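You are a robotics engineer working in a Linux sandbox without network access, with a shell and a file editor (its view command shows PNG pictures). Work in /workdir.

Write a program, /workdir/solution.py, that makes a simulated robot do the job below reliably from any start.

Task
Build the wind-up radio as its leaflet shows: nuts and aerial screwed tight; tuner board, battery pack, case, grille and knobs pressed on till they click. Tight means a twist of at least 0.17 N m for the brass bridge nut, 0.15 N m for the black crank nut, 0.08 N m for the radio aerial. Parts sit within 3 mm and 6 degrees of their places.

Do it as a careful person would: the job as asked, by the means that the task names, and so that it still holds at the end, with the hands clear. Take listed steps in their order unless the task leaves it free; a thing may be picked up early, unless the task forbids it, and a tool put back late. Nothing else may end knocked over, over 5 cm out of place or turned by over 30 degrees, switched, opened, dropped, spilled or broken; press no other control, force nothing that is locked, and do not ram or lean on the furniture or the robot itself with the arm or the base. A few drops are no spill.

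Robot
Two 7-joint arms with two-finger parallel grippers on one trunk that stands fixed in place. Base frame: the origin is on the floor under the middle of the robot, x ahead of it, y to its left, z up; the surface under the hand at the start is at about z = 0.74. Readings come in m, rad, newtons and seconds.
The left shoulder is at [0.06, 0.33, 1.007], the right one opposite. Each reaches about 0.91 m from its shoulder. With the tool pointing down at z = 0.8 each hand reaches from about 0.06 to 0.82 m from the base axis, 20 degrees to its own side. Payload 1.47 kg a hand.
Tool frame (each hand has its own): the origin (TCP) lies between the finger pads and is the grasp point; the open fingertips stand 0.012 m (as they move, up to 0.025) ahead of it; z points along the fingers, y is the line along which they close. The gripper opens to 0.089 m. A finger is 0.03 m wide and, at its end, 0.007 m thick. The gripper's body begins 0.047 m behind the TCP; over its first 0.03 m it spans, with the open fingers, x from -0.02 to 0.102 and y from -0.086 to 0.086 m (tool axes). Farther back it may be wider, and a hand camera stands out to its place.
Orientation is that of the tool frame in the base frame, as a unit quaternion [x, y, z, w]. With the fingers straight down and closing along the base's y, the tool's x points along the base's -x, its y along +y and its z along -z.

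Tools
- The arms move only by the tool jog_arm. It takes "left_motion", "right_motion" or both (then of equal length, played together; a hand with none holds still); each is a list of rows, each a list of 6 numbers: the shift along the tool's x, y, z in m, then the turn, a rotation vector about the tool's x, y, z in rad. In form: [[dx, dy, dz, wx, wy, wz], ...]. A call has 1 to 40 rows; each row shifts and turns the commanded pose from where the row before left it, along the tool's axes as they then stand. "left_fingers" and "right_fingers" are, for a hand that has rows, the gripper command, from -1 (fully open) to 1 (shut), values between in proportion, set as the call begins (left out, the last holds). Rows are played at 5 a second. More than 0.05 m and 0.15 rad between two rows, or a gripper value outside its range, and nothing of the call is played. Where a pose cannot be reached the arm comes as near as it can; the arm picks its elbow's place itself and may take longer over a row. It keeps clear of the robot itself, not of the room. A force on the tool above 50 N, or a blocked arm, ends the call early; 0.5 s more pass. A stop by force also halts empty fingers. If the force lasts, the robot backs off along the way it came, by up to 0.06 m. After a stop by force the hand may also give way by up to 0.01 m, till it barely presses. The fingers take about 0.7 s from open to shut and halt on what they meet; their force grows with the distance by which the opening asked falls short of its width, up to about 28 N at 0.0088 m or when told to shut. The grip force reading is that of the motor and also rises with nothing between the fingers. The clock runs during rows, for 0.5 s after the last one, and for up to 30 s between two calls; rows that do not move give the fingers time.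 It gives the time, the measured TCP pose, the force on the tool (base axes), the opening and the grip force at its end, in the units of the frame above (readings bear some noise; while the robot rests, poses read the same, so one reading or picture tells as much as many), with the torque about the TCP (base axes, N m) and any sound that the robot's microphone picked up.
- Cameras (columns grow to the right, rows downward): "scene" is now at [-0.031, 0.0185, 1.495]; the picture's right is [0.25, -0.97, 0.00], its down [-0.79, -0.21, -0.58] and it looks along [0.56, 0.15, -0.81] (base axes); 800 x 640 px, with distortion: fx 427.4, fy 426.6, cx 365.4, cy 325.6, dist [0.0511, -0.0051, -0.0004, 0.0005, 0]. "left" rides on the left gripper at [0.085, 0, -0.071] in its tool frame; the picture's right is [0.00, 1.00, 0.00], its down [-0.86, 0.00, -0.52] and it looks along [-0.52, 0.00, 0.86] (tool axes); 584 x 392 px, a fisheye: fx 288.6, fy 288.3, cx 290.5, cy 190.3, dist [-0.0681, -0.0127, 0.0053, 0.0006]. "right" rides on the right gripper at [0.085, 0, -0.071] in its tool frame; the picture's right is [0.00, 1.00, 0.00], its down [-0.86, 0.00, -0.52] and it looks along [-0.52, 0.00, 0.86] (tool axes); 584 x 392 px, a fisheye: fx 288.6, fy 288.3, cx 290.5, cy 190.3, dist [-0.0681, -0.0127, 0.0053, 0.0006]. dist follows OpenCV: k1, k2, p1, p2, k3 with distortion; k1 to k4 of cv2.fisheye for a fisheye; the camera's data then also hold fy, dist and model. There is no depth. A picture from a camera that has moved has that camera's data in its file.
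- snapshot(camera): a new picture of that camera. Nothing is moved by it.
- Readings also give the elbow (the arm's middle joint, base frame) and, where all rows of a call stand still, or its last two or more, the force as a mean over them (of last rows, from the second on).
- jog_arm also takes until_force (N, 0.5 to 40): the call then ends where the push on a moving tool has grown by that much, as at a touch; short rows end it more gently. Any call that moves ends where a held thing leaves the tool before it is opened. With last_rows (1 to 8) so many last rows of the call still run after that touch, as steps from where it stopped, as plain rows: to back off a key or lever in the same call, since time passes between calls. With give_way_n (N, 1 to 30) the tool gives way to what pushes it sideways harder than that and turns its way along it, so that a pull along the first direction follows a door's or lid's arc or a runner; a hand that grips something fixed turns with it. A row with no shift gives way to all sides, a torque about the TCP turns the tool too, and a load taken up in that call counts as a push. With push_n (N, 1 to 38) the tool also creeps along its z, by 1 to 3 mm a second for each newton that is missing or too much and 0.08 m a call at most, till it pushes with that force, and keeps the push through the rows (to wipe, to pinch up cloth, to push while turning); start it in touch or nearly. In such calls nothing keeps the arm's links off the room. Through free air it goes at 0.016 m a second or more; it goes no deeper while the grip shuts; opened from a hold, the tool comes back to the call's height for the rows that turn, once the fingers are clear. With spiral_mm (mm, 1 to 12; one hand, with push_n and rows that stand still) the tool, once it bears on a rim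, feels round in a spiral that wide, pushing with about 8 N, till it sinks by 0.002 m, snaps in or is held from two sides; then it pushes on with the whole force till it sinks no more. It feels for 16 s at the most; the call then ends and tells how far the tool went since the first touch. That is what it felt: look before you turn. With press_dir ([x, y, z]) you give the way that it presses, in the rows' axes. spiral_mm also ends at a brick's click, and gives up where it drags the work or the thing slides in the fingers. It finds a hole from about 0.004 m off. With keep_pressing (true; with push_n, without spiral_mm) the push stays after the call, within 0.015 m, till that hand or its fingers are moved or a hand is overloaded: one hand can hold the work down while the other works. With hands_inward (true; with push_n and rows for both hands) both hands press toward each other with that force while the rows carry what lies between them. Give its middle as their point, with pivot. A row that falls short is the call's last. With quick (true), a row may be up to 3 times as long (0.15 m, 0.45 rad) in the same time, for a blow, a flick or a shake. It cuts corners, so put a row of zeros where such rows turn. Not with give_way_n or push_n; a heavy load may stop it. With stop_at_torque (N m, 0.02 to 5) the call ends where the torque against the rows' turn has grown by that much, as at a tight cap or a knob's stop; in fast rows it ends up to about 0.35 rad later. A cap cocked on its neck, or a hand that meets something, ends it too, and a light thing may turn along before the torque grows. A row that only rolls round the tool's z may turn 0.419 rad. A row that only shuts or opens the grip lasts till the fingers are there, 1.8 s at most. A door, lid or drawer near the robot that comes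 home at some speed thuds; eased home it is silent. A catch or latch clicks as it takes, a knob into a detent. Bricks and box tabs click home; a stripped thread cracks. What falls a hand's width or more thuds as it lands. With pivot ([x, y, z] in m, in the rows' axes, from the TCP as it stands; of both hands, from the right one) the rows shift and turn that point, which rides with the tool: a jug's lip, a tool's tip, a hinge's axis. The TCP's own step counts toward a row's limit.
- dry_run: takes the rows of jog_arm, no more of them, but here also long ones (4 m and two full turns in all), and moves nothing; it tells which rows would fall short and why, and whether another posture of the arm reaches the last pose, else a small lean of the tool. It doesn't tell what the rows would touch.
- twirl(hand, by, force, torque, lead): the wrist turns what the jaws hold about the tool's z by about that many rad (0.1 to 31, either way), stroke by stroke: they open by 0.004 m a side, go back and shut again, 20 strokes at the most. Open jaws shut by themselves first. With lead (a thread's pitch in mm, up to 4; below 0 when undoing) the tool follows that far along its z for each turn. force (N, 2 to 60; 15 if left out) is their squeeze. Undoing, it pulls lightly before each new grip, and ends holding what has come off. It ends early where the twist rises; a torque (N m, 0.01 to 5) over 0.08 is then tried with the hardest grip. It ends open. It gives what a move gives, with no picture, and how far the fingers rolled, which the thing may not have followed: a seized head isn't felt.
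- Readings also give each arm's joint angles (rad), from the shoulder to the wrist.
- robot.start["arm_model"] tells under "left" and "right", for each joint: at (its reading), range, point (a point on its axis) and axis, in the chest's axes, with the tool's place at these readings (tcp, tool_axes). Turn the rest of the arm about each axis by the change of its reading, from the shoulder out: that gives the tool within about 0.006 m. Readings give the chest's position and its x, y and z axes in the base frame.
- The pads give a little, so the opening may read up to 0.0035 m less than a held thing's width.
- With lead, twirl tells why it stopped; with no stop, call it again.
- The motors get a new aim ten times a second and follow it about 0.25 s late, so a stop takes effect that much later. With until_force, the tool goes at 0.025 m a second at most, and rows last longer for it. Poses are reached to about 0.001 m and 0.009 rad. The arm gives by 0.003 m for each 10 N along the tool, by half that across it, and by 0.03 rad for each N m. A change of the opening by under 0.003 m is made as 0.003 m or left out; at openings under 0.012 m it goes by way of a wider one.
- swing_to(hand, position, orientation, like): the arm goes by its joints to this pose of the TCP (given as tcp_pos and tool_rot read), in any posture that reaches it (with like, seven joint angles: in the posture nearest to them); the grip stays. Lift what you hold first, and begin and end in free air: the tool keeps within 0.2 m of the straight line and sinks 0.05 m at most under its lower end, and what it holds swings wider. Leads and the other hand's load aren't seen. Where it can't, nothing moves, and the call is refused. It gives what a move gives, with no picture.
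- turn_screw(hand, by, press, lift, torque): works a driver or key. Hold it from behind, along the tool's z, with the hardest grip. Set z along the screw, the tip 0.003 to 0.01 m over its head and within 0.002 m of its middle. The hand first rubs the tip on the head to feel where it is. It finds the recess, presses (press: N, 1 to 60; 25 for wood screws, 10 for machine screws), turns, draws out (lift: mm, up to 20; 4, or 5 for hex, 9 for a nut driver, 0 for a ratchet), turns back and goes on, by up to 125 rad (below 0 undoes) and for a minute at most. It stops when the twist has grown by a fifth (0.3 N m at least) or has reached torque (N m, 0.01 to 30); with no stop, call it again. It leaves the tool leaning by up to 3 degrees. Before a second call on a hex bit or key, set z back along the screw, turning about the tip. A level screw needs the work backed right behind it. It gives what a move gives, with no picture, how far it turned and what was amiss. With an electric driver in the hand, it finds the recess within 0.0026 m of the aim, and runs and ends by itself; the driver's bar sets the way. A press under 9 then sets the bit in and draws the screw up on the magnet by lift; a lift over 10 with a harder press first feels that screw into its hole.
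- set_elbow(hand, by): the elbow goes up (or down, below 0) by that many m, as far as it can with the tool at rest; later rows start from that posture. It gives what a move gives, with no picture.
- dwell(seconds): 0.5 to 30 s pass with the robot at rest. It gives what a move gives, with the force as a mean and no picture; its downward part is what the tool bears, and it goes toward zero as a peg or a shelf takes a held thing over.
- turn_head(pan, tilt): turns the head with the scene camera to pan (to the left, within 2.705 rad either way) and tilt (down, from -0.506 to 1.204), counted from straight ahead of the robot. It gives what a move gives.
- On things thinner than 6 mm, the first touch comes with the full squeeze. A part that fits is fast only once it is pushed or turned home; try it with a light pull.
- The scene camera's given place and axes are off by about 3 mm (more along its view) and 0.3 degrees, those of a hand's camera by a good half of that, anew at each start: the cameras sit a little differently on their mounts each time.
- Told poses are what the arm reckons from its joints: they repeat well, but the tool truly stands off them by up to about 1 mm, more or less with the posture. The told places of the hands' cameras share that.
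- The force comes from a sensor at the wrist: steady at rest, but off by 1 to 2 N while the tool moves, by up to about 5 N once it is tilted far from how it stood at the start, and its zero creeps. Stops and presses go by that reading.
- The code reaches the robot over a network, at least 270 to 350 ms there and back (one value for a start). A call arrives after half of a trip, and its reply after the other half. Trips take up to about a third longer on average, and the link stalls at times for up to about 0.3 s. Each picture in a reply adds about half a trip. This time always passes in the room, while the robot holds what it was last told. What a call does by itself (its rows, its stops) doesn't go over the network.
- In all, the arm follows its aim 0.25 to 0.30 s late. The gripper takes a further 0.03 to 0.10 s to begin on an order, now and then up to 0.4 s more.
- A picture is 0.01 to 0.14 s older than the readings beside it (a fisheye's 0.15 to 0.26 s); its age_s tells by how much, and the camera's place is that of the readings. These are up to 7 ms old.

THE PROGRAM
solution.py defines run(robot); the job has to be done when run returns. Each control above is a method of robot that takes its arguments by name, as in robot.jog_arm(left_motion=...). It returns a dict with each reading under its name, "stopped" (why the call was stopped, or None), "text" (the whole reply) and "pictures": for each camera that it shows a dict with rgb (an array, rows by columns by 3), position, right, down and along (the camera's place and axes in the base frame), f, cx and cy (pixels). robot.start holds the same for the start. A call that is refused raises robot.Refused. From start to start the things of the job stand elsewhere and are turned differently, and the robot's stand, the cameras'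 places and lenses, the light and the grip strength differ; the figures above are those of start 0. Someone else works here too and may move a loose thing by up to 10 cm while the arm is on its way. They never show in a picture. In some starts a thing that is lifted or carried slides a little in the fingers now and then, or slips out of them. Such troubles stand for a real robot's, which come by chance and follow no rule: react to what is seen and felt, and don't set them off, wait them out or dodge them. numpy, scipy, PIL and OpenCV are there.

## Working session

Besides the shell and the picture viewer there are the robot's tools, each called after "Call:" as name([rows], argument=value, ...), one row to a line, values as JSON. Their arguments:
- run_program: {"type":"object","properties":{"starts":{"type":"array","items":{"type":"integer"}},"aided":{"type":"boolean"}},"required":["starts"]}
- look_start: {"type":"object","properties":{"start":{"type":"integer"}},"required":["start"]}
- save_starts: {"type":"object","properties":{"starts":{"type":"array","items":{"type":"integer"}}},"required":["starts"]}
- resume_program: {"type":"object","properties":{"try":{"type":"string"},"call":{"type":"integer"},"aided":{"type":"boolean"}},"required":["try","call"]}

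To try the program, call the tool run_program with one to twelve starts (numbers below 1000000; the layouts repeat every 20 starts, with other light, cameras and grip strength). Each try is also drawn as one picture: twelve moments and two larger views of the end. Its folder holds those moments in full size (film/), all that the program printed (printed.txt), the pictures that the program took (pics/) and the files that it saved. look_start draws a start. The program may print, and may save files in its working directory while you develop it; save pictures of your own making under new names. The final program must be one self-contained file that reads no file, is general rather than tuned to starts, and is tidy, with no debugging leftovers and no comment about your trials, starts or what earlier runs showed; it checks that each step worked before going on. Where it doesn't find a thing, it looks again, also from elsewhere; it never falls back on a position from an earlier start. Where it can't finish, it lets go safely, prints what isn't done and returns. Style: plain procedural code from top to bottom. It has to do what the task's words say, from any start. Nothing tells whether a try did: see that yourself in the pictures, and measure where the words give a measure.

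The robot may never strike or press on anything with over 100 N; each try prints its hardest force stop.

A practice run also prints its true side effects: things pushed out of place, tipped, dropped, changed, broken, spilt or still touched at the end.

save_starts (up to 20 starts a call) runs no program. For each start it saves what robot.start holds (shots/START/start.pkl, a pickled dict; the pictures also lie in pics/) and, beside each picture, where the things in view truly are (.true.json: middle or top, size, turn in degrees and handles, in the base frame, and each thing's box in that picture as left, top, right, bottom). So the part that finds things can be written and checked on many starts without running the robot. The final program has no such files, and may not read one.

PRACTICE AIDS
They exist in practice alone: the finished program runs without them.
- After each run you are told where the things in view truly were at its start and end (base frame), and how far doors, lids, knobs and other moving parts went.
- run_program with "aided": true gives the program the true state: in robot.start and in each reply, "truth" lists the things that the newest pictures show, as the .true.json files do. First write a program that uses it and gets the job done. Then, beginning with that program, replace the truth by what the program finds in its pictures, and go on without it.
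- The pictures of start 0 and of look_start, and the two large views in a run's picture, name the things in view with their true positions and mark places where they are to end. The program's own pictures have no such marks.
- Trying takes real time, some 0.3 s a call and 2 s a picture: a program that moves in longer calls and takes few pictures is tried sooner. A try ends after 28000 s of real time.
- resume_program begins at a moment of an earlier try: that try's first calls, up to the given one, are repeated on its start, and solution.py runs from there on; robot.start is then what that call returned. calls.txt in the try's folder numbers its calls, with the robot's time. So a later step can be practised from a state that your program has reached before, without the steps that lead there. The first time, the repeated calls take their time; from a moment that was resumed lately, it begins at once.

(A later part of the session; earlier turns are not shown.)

Call:
run_program(starts=[221,222,223,226,229,233,234,238,239,225,227,231])

```text
start 221: the program ran to its end; ended at 1476 s after 824 calls; force stops 0; side effects: wr big on the floor; picture: runs/033_start221/film.png
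truly, at the start (base frame, m): radio chassis middle [0.52, 0.05, 0.796], turned -90.0 degrees; spring drum middle [0.683, -0.384, 0.78], turned -126.0 degrees; cream gear middle [0.65, 0.015, 0.757], turned -48.0 degrees; red gear middle [0.658, -0.204, 0.753], turned -84.0 degrees; small dynamo middle [0.67, -0.089, 0.756], turned -49.0 degrees; white spacer middle [0.569, -0.183, 0.771], turned -22.0 degrees; white spacer middle [0.493, -0.387, 0.771], turned 156.0 degrees; blue gear bridge middle [0.481, -0.267, 0.769], turned -86.0 degrees; small loudspeaker middle [0.358, -0.326, 0.764], turned 5.0 degrees; yellow crank middle [0.386, -0.001, 0.755], turned -100.0 degrees; brass bridge nut middle [0.338, -0.242, 0.747], turned 74.0 degrees; brass bridge nut middle [0.454, -0.111, 0.747], turned 24.0 degrees; tuner board middle [0.38, 0.174, 0.749], turned -116.0 degrees; green battery pack middle [0.301, 0.175, 0.747], turned 83.0 degrees; teal radio case middle [0.465, 0.309, 0.779], turned 1.0 degrees; speaker grille middle [0.408, 0.462, 0.747], turned 133.0 degrees
truly, at the end (base frame, m): radio chassis middle [0.52, 0.05, 0.796], turned -90.0 degrees; spring drum middle [0.683, -0.384, 0.78], turned -126.0 degrees; cream gear middle [0.354, -0.068, 0.016], turned -168.0 degrees; red gear middle [0.658, -0.204, 0.753], turned -84.0 degrees; small dynamo middle [0.67, -0.089, 0.756], turned -49.0 degrees; white spacer middle [0.57, -0.182, 0.771], turned -22.0 degrees; white spacer middle [0.493, -0.387, 0.771], turned 156.0 degrees; blue gear bridge middle [0.481, -0.267, 0.769], turned -86.0 degrees; small loudspeaker middle [0.358, -0.326, 0.764], turned 5.0 degrees; yellow crank middle [0.386, -0.001, 0.755], turned -100.0 degrees; brass bridge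 nut middle [0.338, -0.242, 0.747], turned 74.0 degrees; brass bridge nut middle [0.454, -0.111, 0.747], turned 24.0 degrees; tuner board middle [0.38, 0.174, 0.749], turned -116.0 degrees; green battery pack middle [0.301, 0.175, 0.747], turned 83.0 degrees; teal radio case middle [0.465, 0.309, 0.779], turned 1.0 degrees; speaker grille middle [0.408, 0.462, 0.747], turned 133.0 degrees
knob 43:118; knob 112:56; cream gear 168:261; cream gear 317:893 FAILED

start 222: the program ran to its end; ended at 1499 s after 814 calls; force stops 0; side effects: none; picture: runs/033_start222/film.png
truly, at the start (base frame, m): radio chassis middle [0.52, 0.2, 0.796], turned -90.0 degrees; spring drum middle [0.386, -0.054, 0.78], turned -104.0 degrees; cream gear middle [0.614, -0.134, 0.771], turned 2.0 degrees; red gear middle [0.439, 0.031, 0.757], turned 160.0 degrees; small dynamo middle [0.675, -0.279, 0.754], turned 178.0 degrees; white spacer middle [0.321, 0.164, 0.757], turned 49.0 degrees; white spacer middle [0.403, 0.125, 0.757], turned -122.0 degrees; blue gear bridge middle [0.533, -0.084, 0.769], turned -88.0 degrees; small loudspeaker middle [0.413, -0.19, 0.764], turned 21.0 degrees; yellow crank middle [0.377, 0.027, 0.755], turned 93.0 degrees; brass bridge nut middle [0.322, 0.038, 0.747], turned -15.0 degrees; brass bridge nut middle [0.668, 0.12, 0.747], turned -127.0 degrees; tuner board middle [0.379, 0.316, 0.749], turned 44.0 degrees; green battery pack middle [0.669, 0.246, 0.747], turned 7.0 degrees; teal radio case middle [0.573, 0.52, 0.779], turned -91.0 degrees; speaker grille middle [0.394, 0.59, 0.747], turned -169.0 degrees
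truly, at the end (base frame, m): radio chassis middle [0.52, 0.2, 0.796], turned -90.0 degrees; spring drum middle [0.386, -0.054, 0.78], turned -104.0 degrees; cream gear middle [0.615, -0.132, 0.771], turned 1.0 degrees; red gear middle [0.438, 0.026, 0.757], turned 121.0 degrees; small dynamo middle [0.544, 0.272, 0.766], turned -60.0 degrees; white spacer middle [0.321, 0.164, 0.757], turned 49.0 degrees; white spacer middle [0.403, 0.125, 0.757], turned -122.0 degrees; blue gear bridge middle [0.533, -0.084, 0.769], turned -88.0 degrees; small loudspeaker middle [0.413, -0.19, 0.764], turned 21.0 degrees; yellow crank middle [0.377, 0.027, 0.755], turned 93.0 degrees; brass bridge nut middle [0.321, 0.039, 0.747], turned -45.0 degrees; brass bridge nut middle [0.668, 0.12, 0.747], turned -127.0 degrees; tuner board middle [0.379, 0.316, 0.749], turned 44.0 degrees; green battery pack middle [0.34, 0.11, 0.747], turned -150.0 degrees; teal radio case middle [0.573, 0.52, 0.779], turned -91.0 degrees; speaker grille middle [0.394, 0.59, 0.747], turned -169.0 degrees
dynamo 144:219; dynamo 261:73; battery 394:167; battery 494:122; black nut 604:170; black nut 700:128

start 223: the program ran to its end; ended at 1535 s after 881 calls; force stops 0; side effects: none; picture: runs/033_start223/film.png
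truly, at the start (base frame, m): radio chassis middle [0.65, 0.162, 0.796], turned 88.0 degrees; spring drum middle [0.591, -0.329, 0.78], turned -39.0 degrees; cream gear middle [0.445, -0.127, 0.757], turned -83.0 degrees; red gear middle [0.726, -0.009, 0.757], turned 161.0 degrees; small dynamo middle [0.734, -0.104, 0.756], turned 167.0 degrees; white spacer middle [0.404, 0.07, 0.757], turned 10.0 degrees; white spacer middle [0.418, -0.051, 0.757], turned 35.0 degrees; blue gear bridge middle [0.534, -0.125, 0.769], turned -91.0 degrees; small loudspeaker middle [0.414, -0.209, 0.764], turned 149.0 degrees; yellow crank middle [0.456, 0.017, 0.755], turned 81.0 degrees; brass bridge nut middle [0.386, -0.007, 0.747], turned 9.0 degrees; brass bridge nut middle [0.521, 0.042, 0.747], turned -55.0 degrees; tuner board middle [0.481, 0.24, 0.749], turned 6.0 degrees; green battery pack middle [0.501, 0.104, 0.747], turned 28.0 degrees; teal radio case middle [0.621, 0.474, 0.779], turned -170.0 degrees; speaker grille middle [0.433, 0.534, 0.747], turned 127.0 degrees
truly, at the end (base frame, m): radio chassis middle [0.65, 0.162, 0.796], turned 88.0 degrees; spring drum middle [0.591, -0.329, 0.78], turned -39.0 degrees; cream gear middle [0.39, 0.3, 0.756], turned -64.0 degrees; red gear middle [0.411, 0.444, 0.757], turned 116.0 degrees; small dynamo middle [0.734, -0.104, 0.756], turned 167.0 degrees; white spacer middle [0.404, 0.07, 0.757], turned 10.0 degrees; blue gear bridge middle [0.421, 0.36, 0.743], turned -30.0 degrees; small loudspeaker middle [0.396, 0.146, 0.762], turned -173.0 degrees; yellow crank middle [0.429, -0.109, 0.755], turned 77.0 degrees; brass bridge nut middle [0.521, 0.042, 0.747], turned -55.0 degrees; tuner board middle [0.481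, 0.238, 0.749], turned 5.0 degrees; green battery pack middle [0.501, 0.103, 0.747], turned -37.0 degrees; teal radio case middle [0.621, 0.474, 0.779], turned -170.0 degrees; speaker grille middle [0.43, -0.329, 0.746], turned -48.0 degrees; black crank nut middle [0.36, -0.121, 0.749], turned 120.0 degrees; radio aerial middle [0.655, -0.257, 0.797], turned -91.0 degrees
bridge 46:67; bridge 88:102; crank 169:41; crank 200:46; spacer 269:168; spacer 371:109; grille 458:44; grille 488:55; red gear 543:82; cream gear 666:45; cream gear 697:52; speaker 768:178

start 226: the program ran to its end; ended at 1462 s after 819 calls; force stops 0; side effects: none; picture: runs/033_start226/film.png
truly, at the start (base frame, m): radio chassis middle [0.513, 0.057, 0.796], turned 38.0 degrees; spring drum middle [0.581, -0.211, 0.794], turned 76.0 degrees; cream gear middle [0.332, -0.264, 0.757], turned -4.0 degrees; red gear middle [0.39, -0.139, 0.755], turned -86.0 degrees; small dynamo middle [0.387, -0.298, 0.756], turned -139.0 degrees; white spacer middle [0.32, -0.186, 0.757], turned -54.0 degrees; white spacer middle [0.269, -0.078, 0.757], turned -144.0 degrees; blue gear bridge middle [0.442, -0.226, 0.769], turned -90.0 degrees; small loudspeaker middle [0.58, -0.46, 0.764], turned 110.0 degrees; yellow crank middle [0.303, 0.25, 0.755], turned 11.0 degrees; brass bridge nut middle [0.365, -0.153, 0.747], turned -93.0 degrees; brass bridge nut middle [0.339, -0.088, 0.747], turned -22.0 degrees; tuner board middle [0.313, 0.099, 0.771], turned -95.0 degrees; green battery pack middle [0.306, -0.024, 0.747], turned 80.0 degrees; teal radio case middle [0.544, 0.324, 0.779], turned 3.0 degrees; speaker grille middle [0.323, 0.476, 0.747], turned 71.0 degrees
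truly, at the end (base frame, m): radio chassis middle [0.513, 0.057, 0.796], turned 38.0 degrees; spring drum middle [0.581, -0.211, 0.794], turned 76.0 degrees; cream gear middle [0.332, -0.264, 0.757], turned -4.0 degrees; red gear middle [0.609, -0.049, 0.753], turned 113.0 degrees; small dynamo middle [0.387, -0.298, 0.756], turned -139.0 degrees; white spacer middle [0.681, -0.261, 0.747], turned 1.0 degrees; white spacer middle [0.269, -0.078, 0.757], turned -144.0 degrees; small loudspeaker middle [0.58, -0.46, 0.764], turned 110.0 degrees; yellow crank middle [0.315, 0.282, 0.755], turned 16.0 degrees; brass bridge nut middle [0.364, -0.154, 0.747], turned -93.0 degrees; brass bridge nut middle [0.339, -0.088, 0.747], turned -22.0 degrees; tuner board middle [0.313, 0.099, 0.771], turned -95.0 degrees; green battery pack middle [0.306, -0.024, 0.747], turned 80.0 degrees; teal radio case middle [0.544, 0.324, 0.779], turned 3.0 degrees; speaker grille middle [0.37, -0.041, 0.747], turned 161.0 degrees; black crank nut middle [0.75, -0.196, 0.749], turned 66.0 degrees
bridge 118:69; bridge 160:102; crank 235:83; crank 285:93; spacer 364:221; spacer 488:114; grille 576:52; grille 608:74; red gear 673:128; red gear 749:57

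start 229: the program ran to its end; ended at 1586 s after 888 calls; force stops 0; side effects: wr small on the floor; picture: runs/033_start229/film.png
truly, at the start (base frame, m): radio chassis middle [0.446, 0.121, 0.796], turned -90.0 degrees; spring drum middle [0.595, -0.029, 0.78], turned -115.0 degrees; cream gear middle [0.621, 0.072, 0.757], turned -2.0 degrees; red gear middle [0.307, -0.166, 0.757], turned 157.0 degrees; small dynamo middle [0.661, -0.289, 0.756], turned 173.0 degrees; white spacer middle [0.554, 0.168, 0.757], turned -26.0 degrees; white spacer middle [0.29, 0.075, 0.757], turned -57.0 degrees; blue gear bridge middle [0.442, -0.176, 0.769], turned -90.0 degrees; small loudspeaker middle [0.689, -0.203, 0.764], turned -38.0 degrees; yellow crank middle [0.289, -0.295, 0.755], turned -46.0 degrees; brass bridge nut middle [0.373, -0.276, 0.747], turned -11.0 degrees; brass bridge nut middle [0.327, -0.061, 0.747], turned 96.0 degrees; tuner board middle [0.351, 0.309, 0.749], turned 82.0 degrees; green battery pack middle [0.315, 0.129, 0.747], turned -92.0 degrees; teal radio case middle [0.533, 0.387, 0.779], turned -92.0 degrees; speaker grille middle [0.298, 0.442, 0.747], turned 104.0 degrees
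truly, at the end (base frame, m): radio chassis middle [0.446, 0.121, 0.796], turned -90.0 degrees; spring drum middle [0.595, -0.029, 0.78], turned -115.0 degrees; cream gear middle [0.621, 0.072, 0.757], turned -2.0 degrees; red gear middle [-0.148, 2.93, 0.013], turned 9.0 degrees; small dynamo middle [0.661, -0.289, 0.756], turned 173.0 degrees; white spacer middle [0.554, 0.168, 0.757], turned -26.0 degrees; white spacer middle [0.331, -0.361, 0.747], turned 112.0 degrees; blue gear bridge middle [0.409, 0.025, 0.771], turned -77.0 degrees; small loudspeaker middle [0.689, -0.203, 0.764], turned -38.0 degrees; yellow crank middle [0.401, -0.431, 0.75], turned -150.0 degrees; brass bridge nut middle [0.371, -0.276, 0.747], turned -15.0 degrees; brass bridge nut middle [0.327, -0.06, 0.747], turned 95.0 degrees; tuner board middle [0.351, 0.309, 0.749], turned 82.0 degrees; green battery pack middle [0.315, 0.129, 0.747], turned -92.0 degrees; teal radio case middle [0.533, 0.387, 0.779], turned -92.0 degrees; speaker grille middle [0.47, -0.025, 0.753], turned -133.0 degrees
bridge 61:39; bridge 88:43; crank 152:207; crank 273:132; spacer 383:156; spacer 475:46; grille 526:56; grille 561:53; red gear 612:209; red gear 729:53; knob 786:166

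start 233: the program ran to its end; ended at 0 s after 0 calls; force stops 0; side effects: none; picture: runs/033_start233/film.png
truly, at the start (base frame, m): radio chassis middle [0.576, 0.116, 0.796], turned -58.0 degrees; spring drum middle [0.357, -0.249, 0.78], turned -43.0 degrees; cream gear middle [0.511, -0.391, 0.757], turned -105.0 degrees; red gear middle [0.59, -0.088, 0.77], turned -173.0 degrees; small dynamo middle [0.456, -0.325, 0.756], turned 28.0 degrees; white spacer middle [0.343, -0.155, 0.757], turned -40.0 degrees; white spacer middle [0.585, -0.235, 0.771], turned -83.0 degrees; blue gear bridge middle [0.492, -0.176, 0.769], turned -90.0 degrees; small loudspeaker middle [0.547, -0.3, 0.768], turned -90.0 degrees; yellow crank middle [0.384, -0.103, 0.755], turned 151.0 degrees; brass bridge nut middle [0.391, 0.044, 0.747], turned 167.0 degrees; brass bridge nut middle [0.639, -0.405, 0.747], turned -169.0 degrees; tuner board middle [0.288, 0.125, 0.745], turned -79.0 degrees; green battery pack middle [0.404, 0.23, 0.747], turned 67.0 degrees; teal radio case middle [0.592, 0.411, 0.779], turned 178.0 degrees; speaker grille middle [0.385, 0.565, 0.747], turned -157.0 degrees
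truly, at the end (base frame, m): radio chassis middle [0.576, 0.116, 0.796], turned -58.0 degrees; spring drum middle [0.357, -0.249, 0.78], turned -43.0 degrees; cream gear middle [0.511, -0.391, 0.757], turned -105.0 degrees; red gear middle [0.59, -0.088, 0.77], turned -173.0 degrees; small dynamo middle [0.456, -0.325, 0.756], turned 28.0 degrees; white spacer middle [0.343, -0.155, 0.757], turned -40.0 degrees; white spacer middle [0.585, -0.235, 0.771], turned -83.0 degrees; blue gear bridge middle [0.492, -0.176, 0.769], turned -90.0 degrees; small loudspeaker middle [0.547, -0.3, 0.768], turned -90.0 degrees; yellow crank middle [0.384, -0.103, 0.755], turned 151.0 degrees; brass bridge nut middle [0.391, 0.044, 0.747], turned 167.0 degrees; brass bridge nut middle [0.639, -0.405, 0.747], turned -169.0 degrees; tuner board middle [0.288, 0.125, 0.745], turned -79.0 degrees; green battery pack middle [0.404, 0.23, 0.747], turned 67.0 degrees; teal radio case middle [0.592, 0.411, 0.779], turned 178.0 degrees; speaker grille middle [0.385, 0.565, 0.747], turned -157.0 degrees
(open('/workdir/w/exp.py').read(),'exp','exec'),globals()); experiment(Proxy(robot))
                                                                            ~~~~~~~~~~^^^^^^^^^^^^^^
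  File "exp", line 28, in experiment
    a={x:(len(y) if 'motion' in x else np.round(y,3)) for x,y in k.items() if x not in('hand','position','orientation','like')}
                                       ^^^^^^^^^^^
  File "exp", line 7, in get
    D=SimpleNamespace(n=0,t=0,views=0,job=None,cpu=0,last=None)
                                         ^^^^^^^^^^^^^^^^^
  File "/workdir/w/devrun.py", line 43, in g
    try: r=f(*a,**k)
           ~^^^^^^^^
  File "/workdir/w/src/i_run.py", line 74, in carry_out
    tidy_up(job)
    ~~~~~~~^^^^^
  File "/workdir/w/src/i_run.py", line 26, in tidy_up
    if not job.chassis.sure:
           ^^^^^^^^^^^^^^^^
AttributeError: 'NoneType' object has no attribute 'sure'

start 234: the program ran to its end; ended at 1484 s after 775 calls; force stops 0; side effects: none; picture: runs/033_start234/film.png
truly, at the start (base frame, m): radio chassis middle [0.518, 0.129, 0.796], turned -89.0 degrees; spring drum middle [0.699, -0.126, 0.78], turned 38.0 degrees; cream gear middle [0.489, -0.308, 0.757], turned 161.0 degrees; red gear middle [0.422, -0.198, 0.757], turned -116.0 degrees; small dynamo middle [0.365, -0.135, 0.756], turned -154.0 degrees; white spacer middle [0.658, 0.035, 0.757], turned -118.0 degrees; white spacer middle [0.373, -0.088, 0.757], turned 143.0 degrees; blue gear bridge middle [0.489, -0.118, 0.769], turned -89.0 degrees; small loudspeaker middle [0.359, -0.287, 0.764], turned 110.0 degrees; yellow crank middle [0.545, 0.308, 0.755], turned -11.0 degrees; brass bridge nut middle [0.331, 0.001, 0.747], turned 177.0 degrees; brass bridge nut middle [0.338, -0.166, 0.747], turned 64.0 degrees; tuner board middle [0.371, 0.243, 0.749], turned 43.0 degrees; green battery pack middle [0.347, 0.057, 0.747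], turned 142.0 degrees; teal radio case middle [0.542, 0.495, 0.779], turned 65.0 degrees; speaker grille middle [0.373, 0.397, 0.747], turned -79.0 degrees
truly, at the end (base frame, m): radio chassis middle [0.518, 0.129, 0.796], turned -89.0 degrees; spring drum middle [0.699, -0.126, 0.78], turned 38.0 degrees; cream gear middle [0.489, -0.308, 0.757], turned 161.0 degrees; red gear middle [0.421, -0.196, 0.757], turned -123.0 degrees; small dynamo middle [0.441, 0.328, 0.756], turned -93.0 degrees; white spacer middle [0.658, 0.035, 0.757], turned -118.0 degrees; white spacer middle [0.373, -0.088, 0.757], turned 143.0 degrees; blue gear bridge middle [0.488, -0.118, 0.769], turned -89.0 degrees; small loudspeaker middle [0.359, -0.287, 0.764], turned 110.0 degrees; yellow crank middle [0.545, 0.308, 0.755], turned -11.0 degrees; brass bridge nut middle [0.331, 0.001, 0.747], turned 177.0 degrees; brass bridge nut middle [0.321, -0.051, 0.747], turned 6.0 degrees; tuner board middle [0.371, 0.243, 0.749], turned 43.0 degrees; green battery pack middle [0.389, 0.022, 0.747], turned 116.0 degrees; teal radio case middle [0.542, 0.495, 0.779], turned 65.0 degrees; speaker grille middle [0.373, 0.404, 0.747], turned -78.0 degrees
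dynamo 98:52; dynamo 129:48; battery 202:180; battery 298:203; black nut 427:129; black nut 498:132; brass nut 589:49; brass nut 620:52; aerial 672:195

start 238: the program ran to its end; ended at 1780 s after 990 calls; force stops 0; side effects: none; picture: runs/033_start238/film.png
truly, at the start (base frame, m): radio chassis middle [0.52, 0.05, 0.796], turned -90.0 degrees; spring drum middle [0.684, -0.25, 0.787], turned 34.0 degrees; cream gear middle [0.641, -0.031, 0.757], turned 124.0 degrees; red gear middle [0.396, -0.045, 0.757], turned -147.0 degrees; small dynamo middle [0.325, -0.167, 0.756], turned -100.0 degrees; white spacer middle [0.697, -0.346, 0.757], turned 11.0 degrees; white spacer middle [0.599, -0.378, 0.757], turned 125.0 degrees; blue gear bridge middle [0.5, -0.199, 0.769], turned -92.0 degrees; small loudspeaker middle [0.418, -0.284, 0.764], turned 6.0 degrees; yellow crank middle [0.377, 0.198, 0.755], turned -143.0 degrees; brass bridge nut middle [0.302, -0.182, 0.747], turned -58.0 degrees; brass bridge nut middle [0.412, -0.187, 0.747], turned 68.0 degrees; tuner board middle [0.53, 0.277, 0.749], turned 72.0 degrees; green battery pack middle [0.348, 0.078, 0.747], turned -42.0 degrees; teal radio case middle [0.724, 0.338, 0.779], turned -171.0 degrees; speaker grille middle [0.513, 0.508, 0.747], turned -81.0 degrees
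truly, at the end (base frame, m): radio chassis middle [0.523, 0.048, 0.796], turned -92.0 degrees; spring drum middle [0.684, -0.25, 0.787], turned 34.0 degrees; cream gear middle [0.641, -0.031, 0.757], turned 124.0 degrees; red gear middle [0.35, -0.02, 0.753], turned -92.0 degrees; small dynamo middle [0.324, -0.162, 0.756], turned -100.0 degrees; white spacer middle [0.697, -0.346, 0.757], turned 11.0 degrees; white spacer middle [0.381, 0.15, 0.757], turned 119.0 degrees; blue gear bridge middle [0.43, 0.379, 0.743], turned 114.0 degrees; small loudspeaker middle [0.418, -0.284, 0.764], turned 6.0 degrees; yellow crank middle [0.37, 0.23, 0.755], turned -139.0 degrees; brass bridge nut middle [0.302, -0.182, 0.747], turned -58.0 degrees; brass bridge nut middle [0.412, -0.187, 0.747], turned 67.0 degrees; tuner board middle [0.53, 0.277, 0.749], turned 72.0 degrees; green battery pack middle [0.348, 0.078, 0.747], turned -42.0 degrees; teal radio case middle [0.724, 0.338, 0.779], turned -171.0 degrees; speaker grille middle [0.396, -0.116, 0.746], turned -157.0 degrees
bridge 79:98; bridge 134:80; crank 200:51; crank 235:43; spacer 286:113; spacer 356:83; grille 427:41; grille 455:70; red gear 516:47; red gear 548:46; knob 600:119; knob 673:576

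start 239: the program ran to its end; ended at 1474 s after 774 calls; force stops 0; side effects: wr big on the floor; picture: runs/033_start239/film.png
truly, at the start (base frame, m): radio chassis middle [0.57, 0.15, 0.796], turned -90.0 degrees; spring drum middle [0.695, 0.175, 0.78], turned -154.0 degrees; cream gear middle [0.676, -0.322, 0.757], turned 179.0 degrees; red gear middle [0.458, -0.112, 0.757], turned 124.0 degrees; small dynamo middle [0.638, -0.177, 0.77], turned 150.0 degrees; white spacer middle [0.713, 0.093, 0.757], turned 18.0 degrees; white spacer middle [0.46, 0.146, 0.757], turned -10.0 degrees; blue gear bridge middle [0.542, -0.126, 0.769], turned -90.0 degrees; small loudspeaker middle [0.374, -0.152, 0.764], turned -39.0 degrees; yellow crank middle [0.424, -0.037, 0.755], turned 155.0 degrees; brass bridge nut middle [0.775, -0.106, 0.747], turned -42.0 degrees; brass bridge nut middle [0.449, 0.021, 0.747], turned -71.0 degrees; tuner board middle [0.402, 0.265, 0.749], turned 104.0 degrees; green battery pack middle [0.528, 0.424, 0.747], turned 62.0 degrees; teal radio case middle [0.686, 0.476, 0.779], turned -79.0 degrees; speaker grille middle [0.407, 0.479, 0.747], turned -103.0 degrees
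truly, at the end (base frame, m): radio chassis middle [0.57, 0.151, 0.796], turned -90.0 degrees; spring drum middle [0.695, 0.175, 0.78], turned -154.0 degrees; red gear middle [0.458, -0.112, 0.757], turned 124.0 degrees; small dynamo middle [0.638, -0.177, 0.77], turned 150.0 degrees; white spacer middle [0.713, 0.093, 0.757], turned 18.0 degrees; white spacer middle [0.462, 0.139, 0.757], turned -11.0 degrees; blue gear bridge middle [0.542, -0.126, 0.769], turned -90.0 degrees; small loudspeaker middle [0.481, 0.34, 0.764], turned 64.0 degrees; yellow crank middle [0.424, -0.037, 0.755], turned 155.0 degrees; brass bridge nut middle [0.775, -0.106, 0.747], turned -42.0 degrees; brass bridge nut middle [0.449, 0.021, 0.747], turned -71.0 degrees; tuner board middle [0.402, 0.265, 0.749], turned 104.0 degrees; green battery pack middle [0.528, 0.424, 0.747], turned 62.0 degrees; teal radio case middle [0.686, 0.476, 0.779], turned -79.0 degrees; speaker grille middle [0.407, 0.479, 0.747], turned -103.0 degrees; black crank nut middle [0.474, -0.202, 0.749], turned 5.0 degrees
knob 45:388; knob 244:96; cream gear 323:600 FAILED; speaker 668:76; speaker 718:92

start 225: the program ran to its end; ended at 1474 s after 787 calls; force stops 0; side effects: none; picture: runs/033_start225/film.png
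truly, at the start (base frame, m): radio chassis middle [0.554, 0.083, 0.796], turned 62.0 degrees; spring drum middle [0.713, -0.234, 0.78], turned -155.0 degrees; cream gear middle [0.454, -0.387, 0.757], turned -112.0 degrees; red gear middle [0.537, -0.433, 0.757], turned -99.0 degrees; small dynamo middle [0.56, -0.167, 0.77], turned 146.0 degrees; white spacer middle [0.397, -0.311, 0.757], turned 30.0 degrees; white spacer middle [0.399, -0.217, 0.757], turned -160.0 degrees; blue gear bridge middle [0.468, -0.227, 0.769], turned -86.0 degrees; small loudspeaker middle [0.72, -0.386, 0.764], turned -146.0 degrees; yellow crank middle [0.357, -0.044, 0.755], turned -67.0 degrees; brass bridge nut middle [0.381, 0.061, 0.747], turned -124.0 degrees; brass bridge nut middle [0.351, -0.343, 0.747], turned -74.0 degrees; tuner board middle [0.33, 0.153, 0.749], turned -165.0 degrees; green battery pack middle [0.375, 0.256, 0.747], turned 147.0 degrees; teal radio case middle [0.685, 0.424, 0.779], turned -178.0 degrees; speaker grille middle [0.492, 0.358, 0.747], turned -29.0 degrees
truly, at the end (base frame, m): radio chassis middle [0.554, 0.083, 0.796], turned 62.0 degrees; spring drum middle [0.713, -0.234, 0.78], turned -155.0 degrees; cream gear middle [0.454, -0.387, 0.757], turned -112.0 degrees; red gear middle [0.537, -0.433, 0.757], turned -99.0 degrees; small dynamo middle [0.42, -0.48, 0.756], turned -150.0 degrees; white spacer middle [0.406, -0.337, 0.757], turned 72.0 degrees; white spacer middle [0.407, -0.201, 0.747], turned 151.0 degrees; blue gear bridge middle [0.468, -0.227, 0.769], turned -86.0 degrees; small loudspeaker middle [0.72, -0.386, 0.764], turned -146.0 degrees; yellow crank middle [0.357, -0.044, 0.755], turned -67.0 degrees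; brass bridge nut middle [0.4, 0.008, 0.752], turned -26.0 degrees; brass bridge nut middle [0.351, -0.343, 0.747], turned -74.0 degrees; tuner board middle [0.33, 0.153, 0.749], turned -165.0 degrees; green battery pack middle [0.361, -0.271, 0.747], turned -89.0 degrees; teal radio case middle [0.685, 0.424, 0.779], turned -178.0 degrees; speaker grille middle [0.492, 0.358, 0.747], turned -29.0 degrees
dynamo 131:88; dynamo 188:105; battery 288:119; battery 360:54; black nut 415:196; black nut 516:351; aerial 747:63

start 227: the program ran to its end; ended at 1482 s after 814 calls; force stops 0; side effects: none; picture: runs/033_start227/film.png
truly, at the start (base frame, m): radio chassis middle [0.489, 0.265, 0.796], turned -95.0 degrees; spring drum middle [0.385, 0.079, 0.78], turned -170.0 degrees; cream gear middle [0.557, -0.24, 0.757], turned 76.0 degrees; red gear middle [0.617, 0.15, 0.757], turned -18.0 degrees; small dynamo middle [0.506, -0.173, 0.77], turned -47.0 degrees; white spacer middle [0.602, 0.248, 0.757], turned -87.0 degrees; white spacer middle [0.506, -0.095, 0.771], turned -175.0 degrees; blue gear bridge middle [0.461, -0.056, 0.769], turned -95.0 degrees; small loudspeaker middle [0.35, -0.168, 0.764], turned 26.0 degrees; yellow crank middle [0.342, -0.032, 0.755], turned -143.0 degrees; brass bridge nut middle [0.253, 0.1, 0.747], turned -30.0 degrees; brass bridge nut middle [0.361, 0.337, 0.747], turned 56.0 degrees; tuner board middle [0.272, 0.23, 0.749], turned -142.0 degrees; green battery pack middle [0.58, 0.091, 0.747], turned 174.0 degrees; teal radio case middle [0.623, 0.59, 0.779], turned -76.0 degrees; speaker grille middle [0.321, 0.583, 0.747], turned -7.0 degrees
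truly, at the end (base frame, m): radio chassis middle [0.489, 0.265, 0.796], turned -95.0 degrees; spring drum middle [0.336, -0.155, 0.78], turned -138.0 degrees; cream gear middle [0.345, 0.371, 0.756], turned 55.0 degrees; red gear middle [0.617, 0.15, 0.757], turned -18.0 degrees; small dynamo middle [0.506, -0.173, 0.77], turned -47.0 degrees; white spacer middle [0.602, 0.248, 0.757], turned -87.0 degrees; white spacer middle [0.506, -0.095, 0.771], turned -175.0 degrees; blue gear bridge middle [0.461, -0.056, 0.769], turned -95.0 degrees; small loudspeaker middle [0.429, 0.651, 0.762], turned -82.0 degrees; yellow crank middle [0.342, -0.032, 0.755], turned -143.0 degrees; brass bridge nut middle [0.253, 0.1, 0.747], turned -30.0 degrees; brass bridge nut middle [0.361, 0.337, 0.747], turned 56.0 degrees; tuner board middle [0.38, 0.079, 0.771], turned -28.0 degrees; green battery pack middle [0.58, 0.091, 0.747], turned 174.0 degrees; teal radio case middle [0.625, 0.591, 0.779], turned -75.0 degrees; speaker grille middle [0.321, 0.583, 0.747], turned -7.0 degrees
cream gear 75:146; speaker 181:87; speaker 231:156; drum 343:354; drum 535:48; tuner 696:70; tuner 740:111

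start 231: the program ran to its end; ended at 2069 s after 1028 calls; force stops 0; side effects: none; picture: runs/033_start231/film.png
truly, at the start (base frame, m): radio chassis middle [0.49, 0.067, 0.796], turned 151.0 degrees; spring drum middle [0.309, -0.269, 0.78], turned -104.0 degrees; cream gear middle [0.394, -0.231, 0.757], turned -88.0 degrees; red gear middle [0.305, -0.089, 0.757], turned -65.0 degrees; small dynamo middle [0.643, -0.196, 0.754], turned -90.0 degrees; white spacer middle [0.65, -0.252, 0.757], turned -30.0 degrees; white spacer middle [0.51, -0.414, 0.757], turned -51.0 degrees; blue gear bridge middle [0.459, -0.201, 0.769], turned -91.0 degrees; small loudspeaker middle [0.631, -0.427, 0.764], turned -59.0 degrees; yellow crank middle [0.283, -0.172, 0.755], turned 98.0 degrees; brass bridge nut middle [0.301, -0.341, 0.747], turned 12.0 degrees; brass bridge nut middle [0.373, -0.239, 0.747], turned -109.0 degrees; tuner board middle [0.247, 0.024, 0.749], turned -3.0 degrees; green battery pack middle [0.301, 0.289, 0.747], turned -19.0 degrees; teal radio case middle [0.54, 0.475, 0.779], turned -111.0 degrees; speaker grille middle [0.379, 0.515, 0.747], turned -1.0 degrees
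truly, at the end (base frame, m): radio chassis middle [0.49, 0.067, 0.796], turned 151.0 degrees; spring drum middle [0.309, -0.269, 0.78], turned -104.0 degrees; cream gear middle [0.394, -0.231, 0.757], turned -88.0 degrees; red gear middle [0.305, -0.089, 0.757], turned -65.0 degrees; small dynamo middle [0.56, 0.209, 0.756], turned -67.0 degrees; white spacer middle [0.65, -0.252, 0.757], turned -30.0 degrees; white spacer middle [0.51, -0.414, 0.757], turned -51.0 degrees; blue gear bridge middle [0.459, -0.201, 0.769], turned -91.0 degrees; small loudspeaker middle [0.631, -0.427, 0.764], turned -59.0 degrees; yellow crank middle [0.283, -0.172, 0.755], turned 98.0 degrees; brass bridge nut middle [0.301, -0.341, 0.747], turned 12.0 degrees; brass bridge nut middle [0.374, -0.238, 0.747], turned -108.0 degrees; tuner board middle [0.247, 0.024, 0.749], turned -3.0 degrees; green battery pack middle [0.306, 0.246, 0.747], turned 165.0 degrees; teal radio case middle [0.54, 0.475, 0.779], turned -111.0 degrees; speaker grille middle [0.379, 0.515, 0.747], turned -1.0 degrees
dynamo 191:90; dynamo 240:55; black nut 362:666 FAILED; brass nut UNGOT
```

```bash
cd /workdir/w; cut -c1-200 ../runs/033_start233/log.txt | head -8; echo; grep -v "^ *[0-9]* *[0-9.]*  \. \|saved\|POSTURE" ../runs/033_start231/log.txt | sed -n '/==== 9 /,$p' | cut -c1-230 | head -80
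```

```text
   0    0.0 !! the hand found no way
   0    0.0 !! the hand found no way
   0    0.0 !! the hand found no way
   0    0.0 saved s13
   0    0.0 ==== 13 knob
   0    0.0 ## (open('/workdir/w/exp.py').read(),'exp','exec'),globals()); experiment(Proxy(robot))
                                                                            ~~~~~~~~~~^^^^^^^^^^^^^^
  File "exp", line 28, in experiment

 277  546.5 ==== 9 battery
 277  546.5 examine [0.3  0.29 0.75] 0.05 battery
 296  572.7 recognised battery[301. 288. 747.] tilt90 c2.2 s0.38?; missing []
 296  572.7 ends battery True FLIPPED
 296  572.7 plan battery[301. 288. 747.] tilt90 c2.2 s0.38 right cost 13.4  w28 th100 tip[3. 0. 5.] pick 10 put 10 tilt90 [0.31 0.17] 16s
 304  603.3 refit battery[302. 289. 747.] tilt90 c2.2 s0.52 [1.1 0.2 0.1]
 312  615.7 load battery 0.47 [ 0.6 -0.   0.2] [ 0.   0.1 -0. ]
 316  622.8 examine [0.32 0.19 0.75] 0.05 battery
 333  649.4 recognised battery[320. 191. 747.] tilt90 c1.7 s0.40?; missing []
 333  649.4 ends battery True 
 333  649.4 plan battery[320. 191. 747.] tilt90 c1.7 s0.40 left cost 4.7  w28 th-30 tip[-10.   0.  37.] pick 60 1s
 341  665.9 refit battery[320. 191. 747.] tilt90 c2.3 s0.57 [-0.3  0.3  0. ]
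 345  672.3 ==== end battery True 126s
 347  674.4 nodrop the battery slipped out of the fingers
 347  674.4 ==== 18 black nut
 347  674.4 plan black nut[395. -97. 748.] tilt0 c1.2 s0.63 right cost 0.8  w25 th0 tip[0. 0. 2.] pick 0 6s
 355  693.3 refit black nut[394. -97. 749.] tilt0 c1.8 s0.47 [-1.6 -0.4  0.2]
 355  693.3 ends black nut True 
 359  699.9 ==== end black nut True 26s
 361  703.3 DROP black nut [548.  42. 869.]
 362  704.8 ==== 18 black nut
 362  704.8 examine [0.55 0.04 0.75] 0.05 black nut
 381  729.3 recognised missing ['black nut']
 381  729.3 examine [0.55 0.04 0.75] 0.13 black nut
 396  756.4 recognised missing ['black nut']
 429  818.4 recognised missing ['black nut']
 429  818.4 recognised black nut[563.  67. 763.] tilt145 c0.5 s0.54?; missing []
 429  818.4 examine [0.56 0.07 0.76] 0.05
 446  853.6 recognised missing ['black nut']
 446  853.6 recognised missing ['black nut']
 446  853.6 recognised missing ['black nut']
 446  853.6 examine [0.31 0.23 0.76] 0.05
 464  899.6 recognised missing ['black nut']
 464  899.6 examine [0.53 0.01 0.77] 0.05
 483  931.3 recognised missing ['black nut']
 483  931.3 recognised missing ['black nut']
 483  931.3 recognised missing ['black nut']
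 483  931.3 examine [0.31 0.27 0.76] 0.05
 501  972.8 recognised missing ['black nut']
 501  972.8 examine [0.24 0.04 0.76] 0.05
 519  997.8 recognised tuner[248.  24. 749.] tilt109 c1.8 s0.54?; missing ['black nut']
 519  997.8 recognised missing ['black nut']
 519  997.8 recognised missing ['black nut']
 519  997.8 examine [0.66 0.52 0.76] 0.05
 538 1045.4 recognised missing ['black nut']
 538 1045.4 examine [0.55 0.04 0.75] 0.05 black nut
 556 1074.4 recognised missing ['black nut']
 556 1074.4 examine [0.55 0.04 0.75] 0.13 black nut
 572 1096.8 recognised black nut[564.  66. 762.] tilt77 c0.2 s0.40?; missing []
 572 1096.8 ends black nut True 
 572 1096.8 plan black nut[564.  66. 762.] tilt77 c0.2 s0.40 right cost 2.2 RESCUE w24 th-77 tip[-0. -0. 10.] pick 0 put 0 tilt77 [ 0.4  -0.05] 13s
 581 1129.3 refit black nut[564.  67. 762.] tilt77 c0.7 s0.29 [0.3 1.1 0. ]
 586 1137.3 !! black nut: the fingers didn't close on the black nut as they should
 586 1137.3 examine [0.56 0.07 0.76] 0.05 black nut
 605 1165.1 recognised missing ['black nut']
 605 1165.1 examine [0.56 0.07 0.76] 0.13 black nut
 615 1185.7 recognised black nut[434.  56. 755.] tilt133 c0.0 s0.53?; missing []
 615 1185.7 examine [0.43 0.06 0.76] 0.05 black nut
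 632 1215.2 recognised missing ['black nut']
 632 1215.2 examine [0.43 0.06 0.76] 0.13 black nut
 642 1235.0 recognised black nut[565.  62. 767.] tilt42 c0.7 s0.31?; missing []
 642 1235.0 examine [0.57 0.06 0.77] 0.05 black nut
 659 1262.3 recognised missing ['black nut']
 659 1262.3 examine [0.57 0.06 0.77] 0.13 black nut
 669 1281.3 recognised black nut[443. 164. 760.] tilt0 c0.3 s0.36?; missing []
 669 1281.3 examine [0.44 0.16 0.76] 0.05 black nut
 686 1310.1 recognised missing ['black nut']
 686 1310.1 examine [0.44 0.16 0.76] 0.13 black nut
 696 1329.5 recognised battery[307. 246. 747.] tilt90 c2.1 s0.57?; dynamo[561. 208. 756.] tilt0 c1.6 s0.72?; knob[405. 240. 748.] tilt180 c1.9 s0.79?; black nut[439. 165. 755.] tilt15 c0.6 s0.32?; missing []
 696 1329.5 ends black nut True 
 696 1329.5 plan failed black nut[439. 165. 755.] tilt15 c0.6 s0.32
 696 1329.5 shoving right [471. 153. 785.] [436. 173. 785.]
 704 1371.0 !! black nut: the black nut lay where it couldn't be taken, and was pushed aside
 704 1371.0 ==== end black nut False 666s
 704 1371.0 ==== 7 brass nut
 704 1371.0 plan failed brass nut[ 375. -237.  747.] tilt0 c1.5 s0.69
 704 1371.0 shoving no way was found to take the brass nut or to push it clear
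 704 1371.0 !! brass nut: no way was found to take the brass nut or to push it clear
 704 1371.0 examine [ 0.37 -0.24  0.75] 0.05 brass nut
 723 1410.7 recognised cream gear[ 395. -231.  757.] tilt0 c2.2 s0.63?; brass nut[ 374. -239.  747.] tilt0 c1.4 s0.64?; missing []
```

```bash
cd /workdir/w; f(){ grep -v "^ *[0-9]* *[0-9.]*  \. \|saved\|POSTURE\|refit\| load \| ends " ../runs/033_start$1/log.txt | awk -v a=$2 -v b=$3 '$1>=a && $1<=b' | cut -c1-175; echo; }; f 221 165 350; f 239 318 360; f 229 725 790
```

```text
 165  311.4 ==== end cream gear True 23s
 167  315.1 DROP cream gear [ 454. -254.  810.]
 168  316.5 ==== 2 cream gear
 168  316.5 examine [ 0.45 -0.25  0.76] 0.05 cream gear
 185  341.5 recognised bridge[ 481. -267.  769.] tilt0 c2.2 s0.69?; cream gear[ 423. -263.  757.] tilt180 c1.8 s0.28?; missing []
 185  341.5 plan cream gear[ 423. -263.  757.] tilt180 c1.8 s0.28 right cost 25.6  w43 th160 tip[-3.  0. 26.] pick -20 put 30 tilt130 [ 0.37 -0.15] 10s
 206  393.5 examine [ 0.38 -0.16  0.76] 0.05 cream gear
 225  418.3 recognised cream gear[ 385. -162.  757.] tilt180 c2.0 s0.51?; missing []
 225  418.3 plan cream gear[ 385. -162.  757.] tilt180 c2.0 s0.51 left cost 25.7  w43 th-160 tip[ 3. -0. 28.] pick 20 put -30 tilt130 [ 0.37 -0.16] 10s
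 246  464.6 examine [ 0.38 -0.16  0.76] 0.05 cream gear
 263  486.3 recognised cream gear[ 381. -157.  757.] tilt145 c1.8 s0.55?; missing []
 263  486.3 plan cream gear[ 381. -157.  757.] tilt145 c1.8 s0.55 right cost 13.8  w43 th120 tip[-4.  0. 20.] pick -25 put 54 tilt66 [ 0.37 -0.15] 10s
 284  531.8 examine [ 0.38 -0.16  0.76] 0.05 cream gear
 303  556.9 recognised cream gear[ 377. -154.  758.] tilt46 c1.4 s0.53?; missing []
 303  556.9 plan cream gear[ 377. -154.  758.] tilt46 c1.4 s0.53 right cost 1.8  w43 th0 tip[ 7.  0. 14.] pick 46 1s
 314  577.9 ==== end cream gear True 261s
 316  580.8 DROP cream gear [348. -68. 844.]
 317  582.2 ==== 2 cream gear
 317  582.2 examine [ 0.35 -0.07  0.76] 0.05 cream gear
 334  604.7 recognised black nut[358. -72. 748.] tilt180 c1.3 s0.77?; missing ['cream gear']
 334  604.7 examine [ 0.35 -0.07  0.76] 0.13 cream gear
 344  623.1 recognised crank[386.  -1. 755.] tilt0 c1.8 s0.55?; brass nut[ 454. -112.  747.] tilt0 c2.2 s0.66?; black nut[358. -72. 748.] tilt180 c1.5 s0.60?; missing ['cream 

 319  637.5 ==== end cream gear True 24s
 322  649.4 DROP cream gear [348. 311. 812.]
 323  650.8 ==== 2 cream gear
 323  650.8 examine [0.35 0.31 0.76] 0.05 cream gear
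 343  683.4 recognised missing ['cream gear']
 343  683.4 examine [0.35 0.31 0.76] 0.13 cream gear
 359  711.9 recognised tuner[401. 265. 749.] tilt109 c2.2 s0.68?; missing ['cream gear']

 726 1308.2 ==== end red gear True 209s
 728 1311.2 DROP red gear [382. 275. 837.]
 729 1312.7 ==== 3 red gear
 729 1312.7 examine [0.38 0.28 0.76] 0.05 red gear
 748 1339.6 recognised tuner[350. 309. 749.] tilt109 c1.4 s0.71?; red gear[410. 259. 753.] tilt63 c1.5 s0.65?; missing []
 748 1339.6 plan red gear[410. 259. 753.] tilt63 c1.5 s0.65 left cost 7.2  w38 th-30 tip[ 8.  0. 21.] pick 32 1s
 760 1365.6 ==== end red gear True 53s
 762 1367.6 REFUSED swing_to it found no way there; nothing moved left [ 1.23 -0.7  -0.72  2.58  2.27 -0.66 -2.05] [-1.26 -0.76  0.61  2.42  1.17  1.23 -2.34] [0.4  0.27 0.95]
 765 1370.5 REFUSED swing_to it found no way there; nothing moved left [ 2.24 -0.67 -1.68  1.8   2.45 -1.32 -2.41] [ 0.06 -0.72 -0.31  2.09  1.64  0.27 -2.44] [0.45 0.3  0.96]
 769 1376.3 REFUSED swing_to it found no way there; nothing moved left [ 0.52 -0.76 -0.65  1.9   1.73 -0.08 -2.44] [-1.01 -0.77  0.35  2.17  1.22  1.05 -2.47] [0.46 0.62 1.43]
 770 1376.3 REFUSED swing_to it found no way there; nothing moved left [ 0.52 -0.76 -0.65  1.9   1.73 -0.08 -2.44] [ 0.3  -0.38 -0.13  2.26  0.35  0.84  0.77] [0.46 0.62 1.43]
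 771 1376.3 REFUSED swing_to it found no way there; nothing moved left [ 0.52 -0.76 -0.65  1.9   1.73 -0.08 -2.44] [ 0.12 -0.28 -0.05  2.21  0.27  0.89 -0.88] [0.46 0.62 1.43]
 771 1376.3 noputback the hand found no way
 772 1378.9 ==== 13 knob
 772 1378.9 plan knob[253. 126. 748.] tilt0 c2.1 s0.67 right cost 0.5  w25 th0 tip[0. 0. 1.] pick 0 5s
 783 1402.8 ==== end knob True 24s
 785 1406.6 DROP knob [608. -51. 854.]
 786 1408.1 ==== 13 knob
 786 1408.1 examine [ 0.61 -0.05  0.75] 0.05 knob
```

Call:
save_starts(starts=[233])

```text
shots/233: start.pkl, pics/000_scene.true.json, pics/000_right.true.json, pics/000_left.true.json
```

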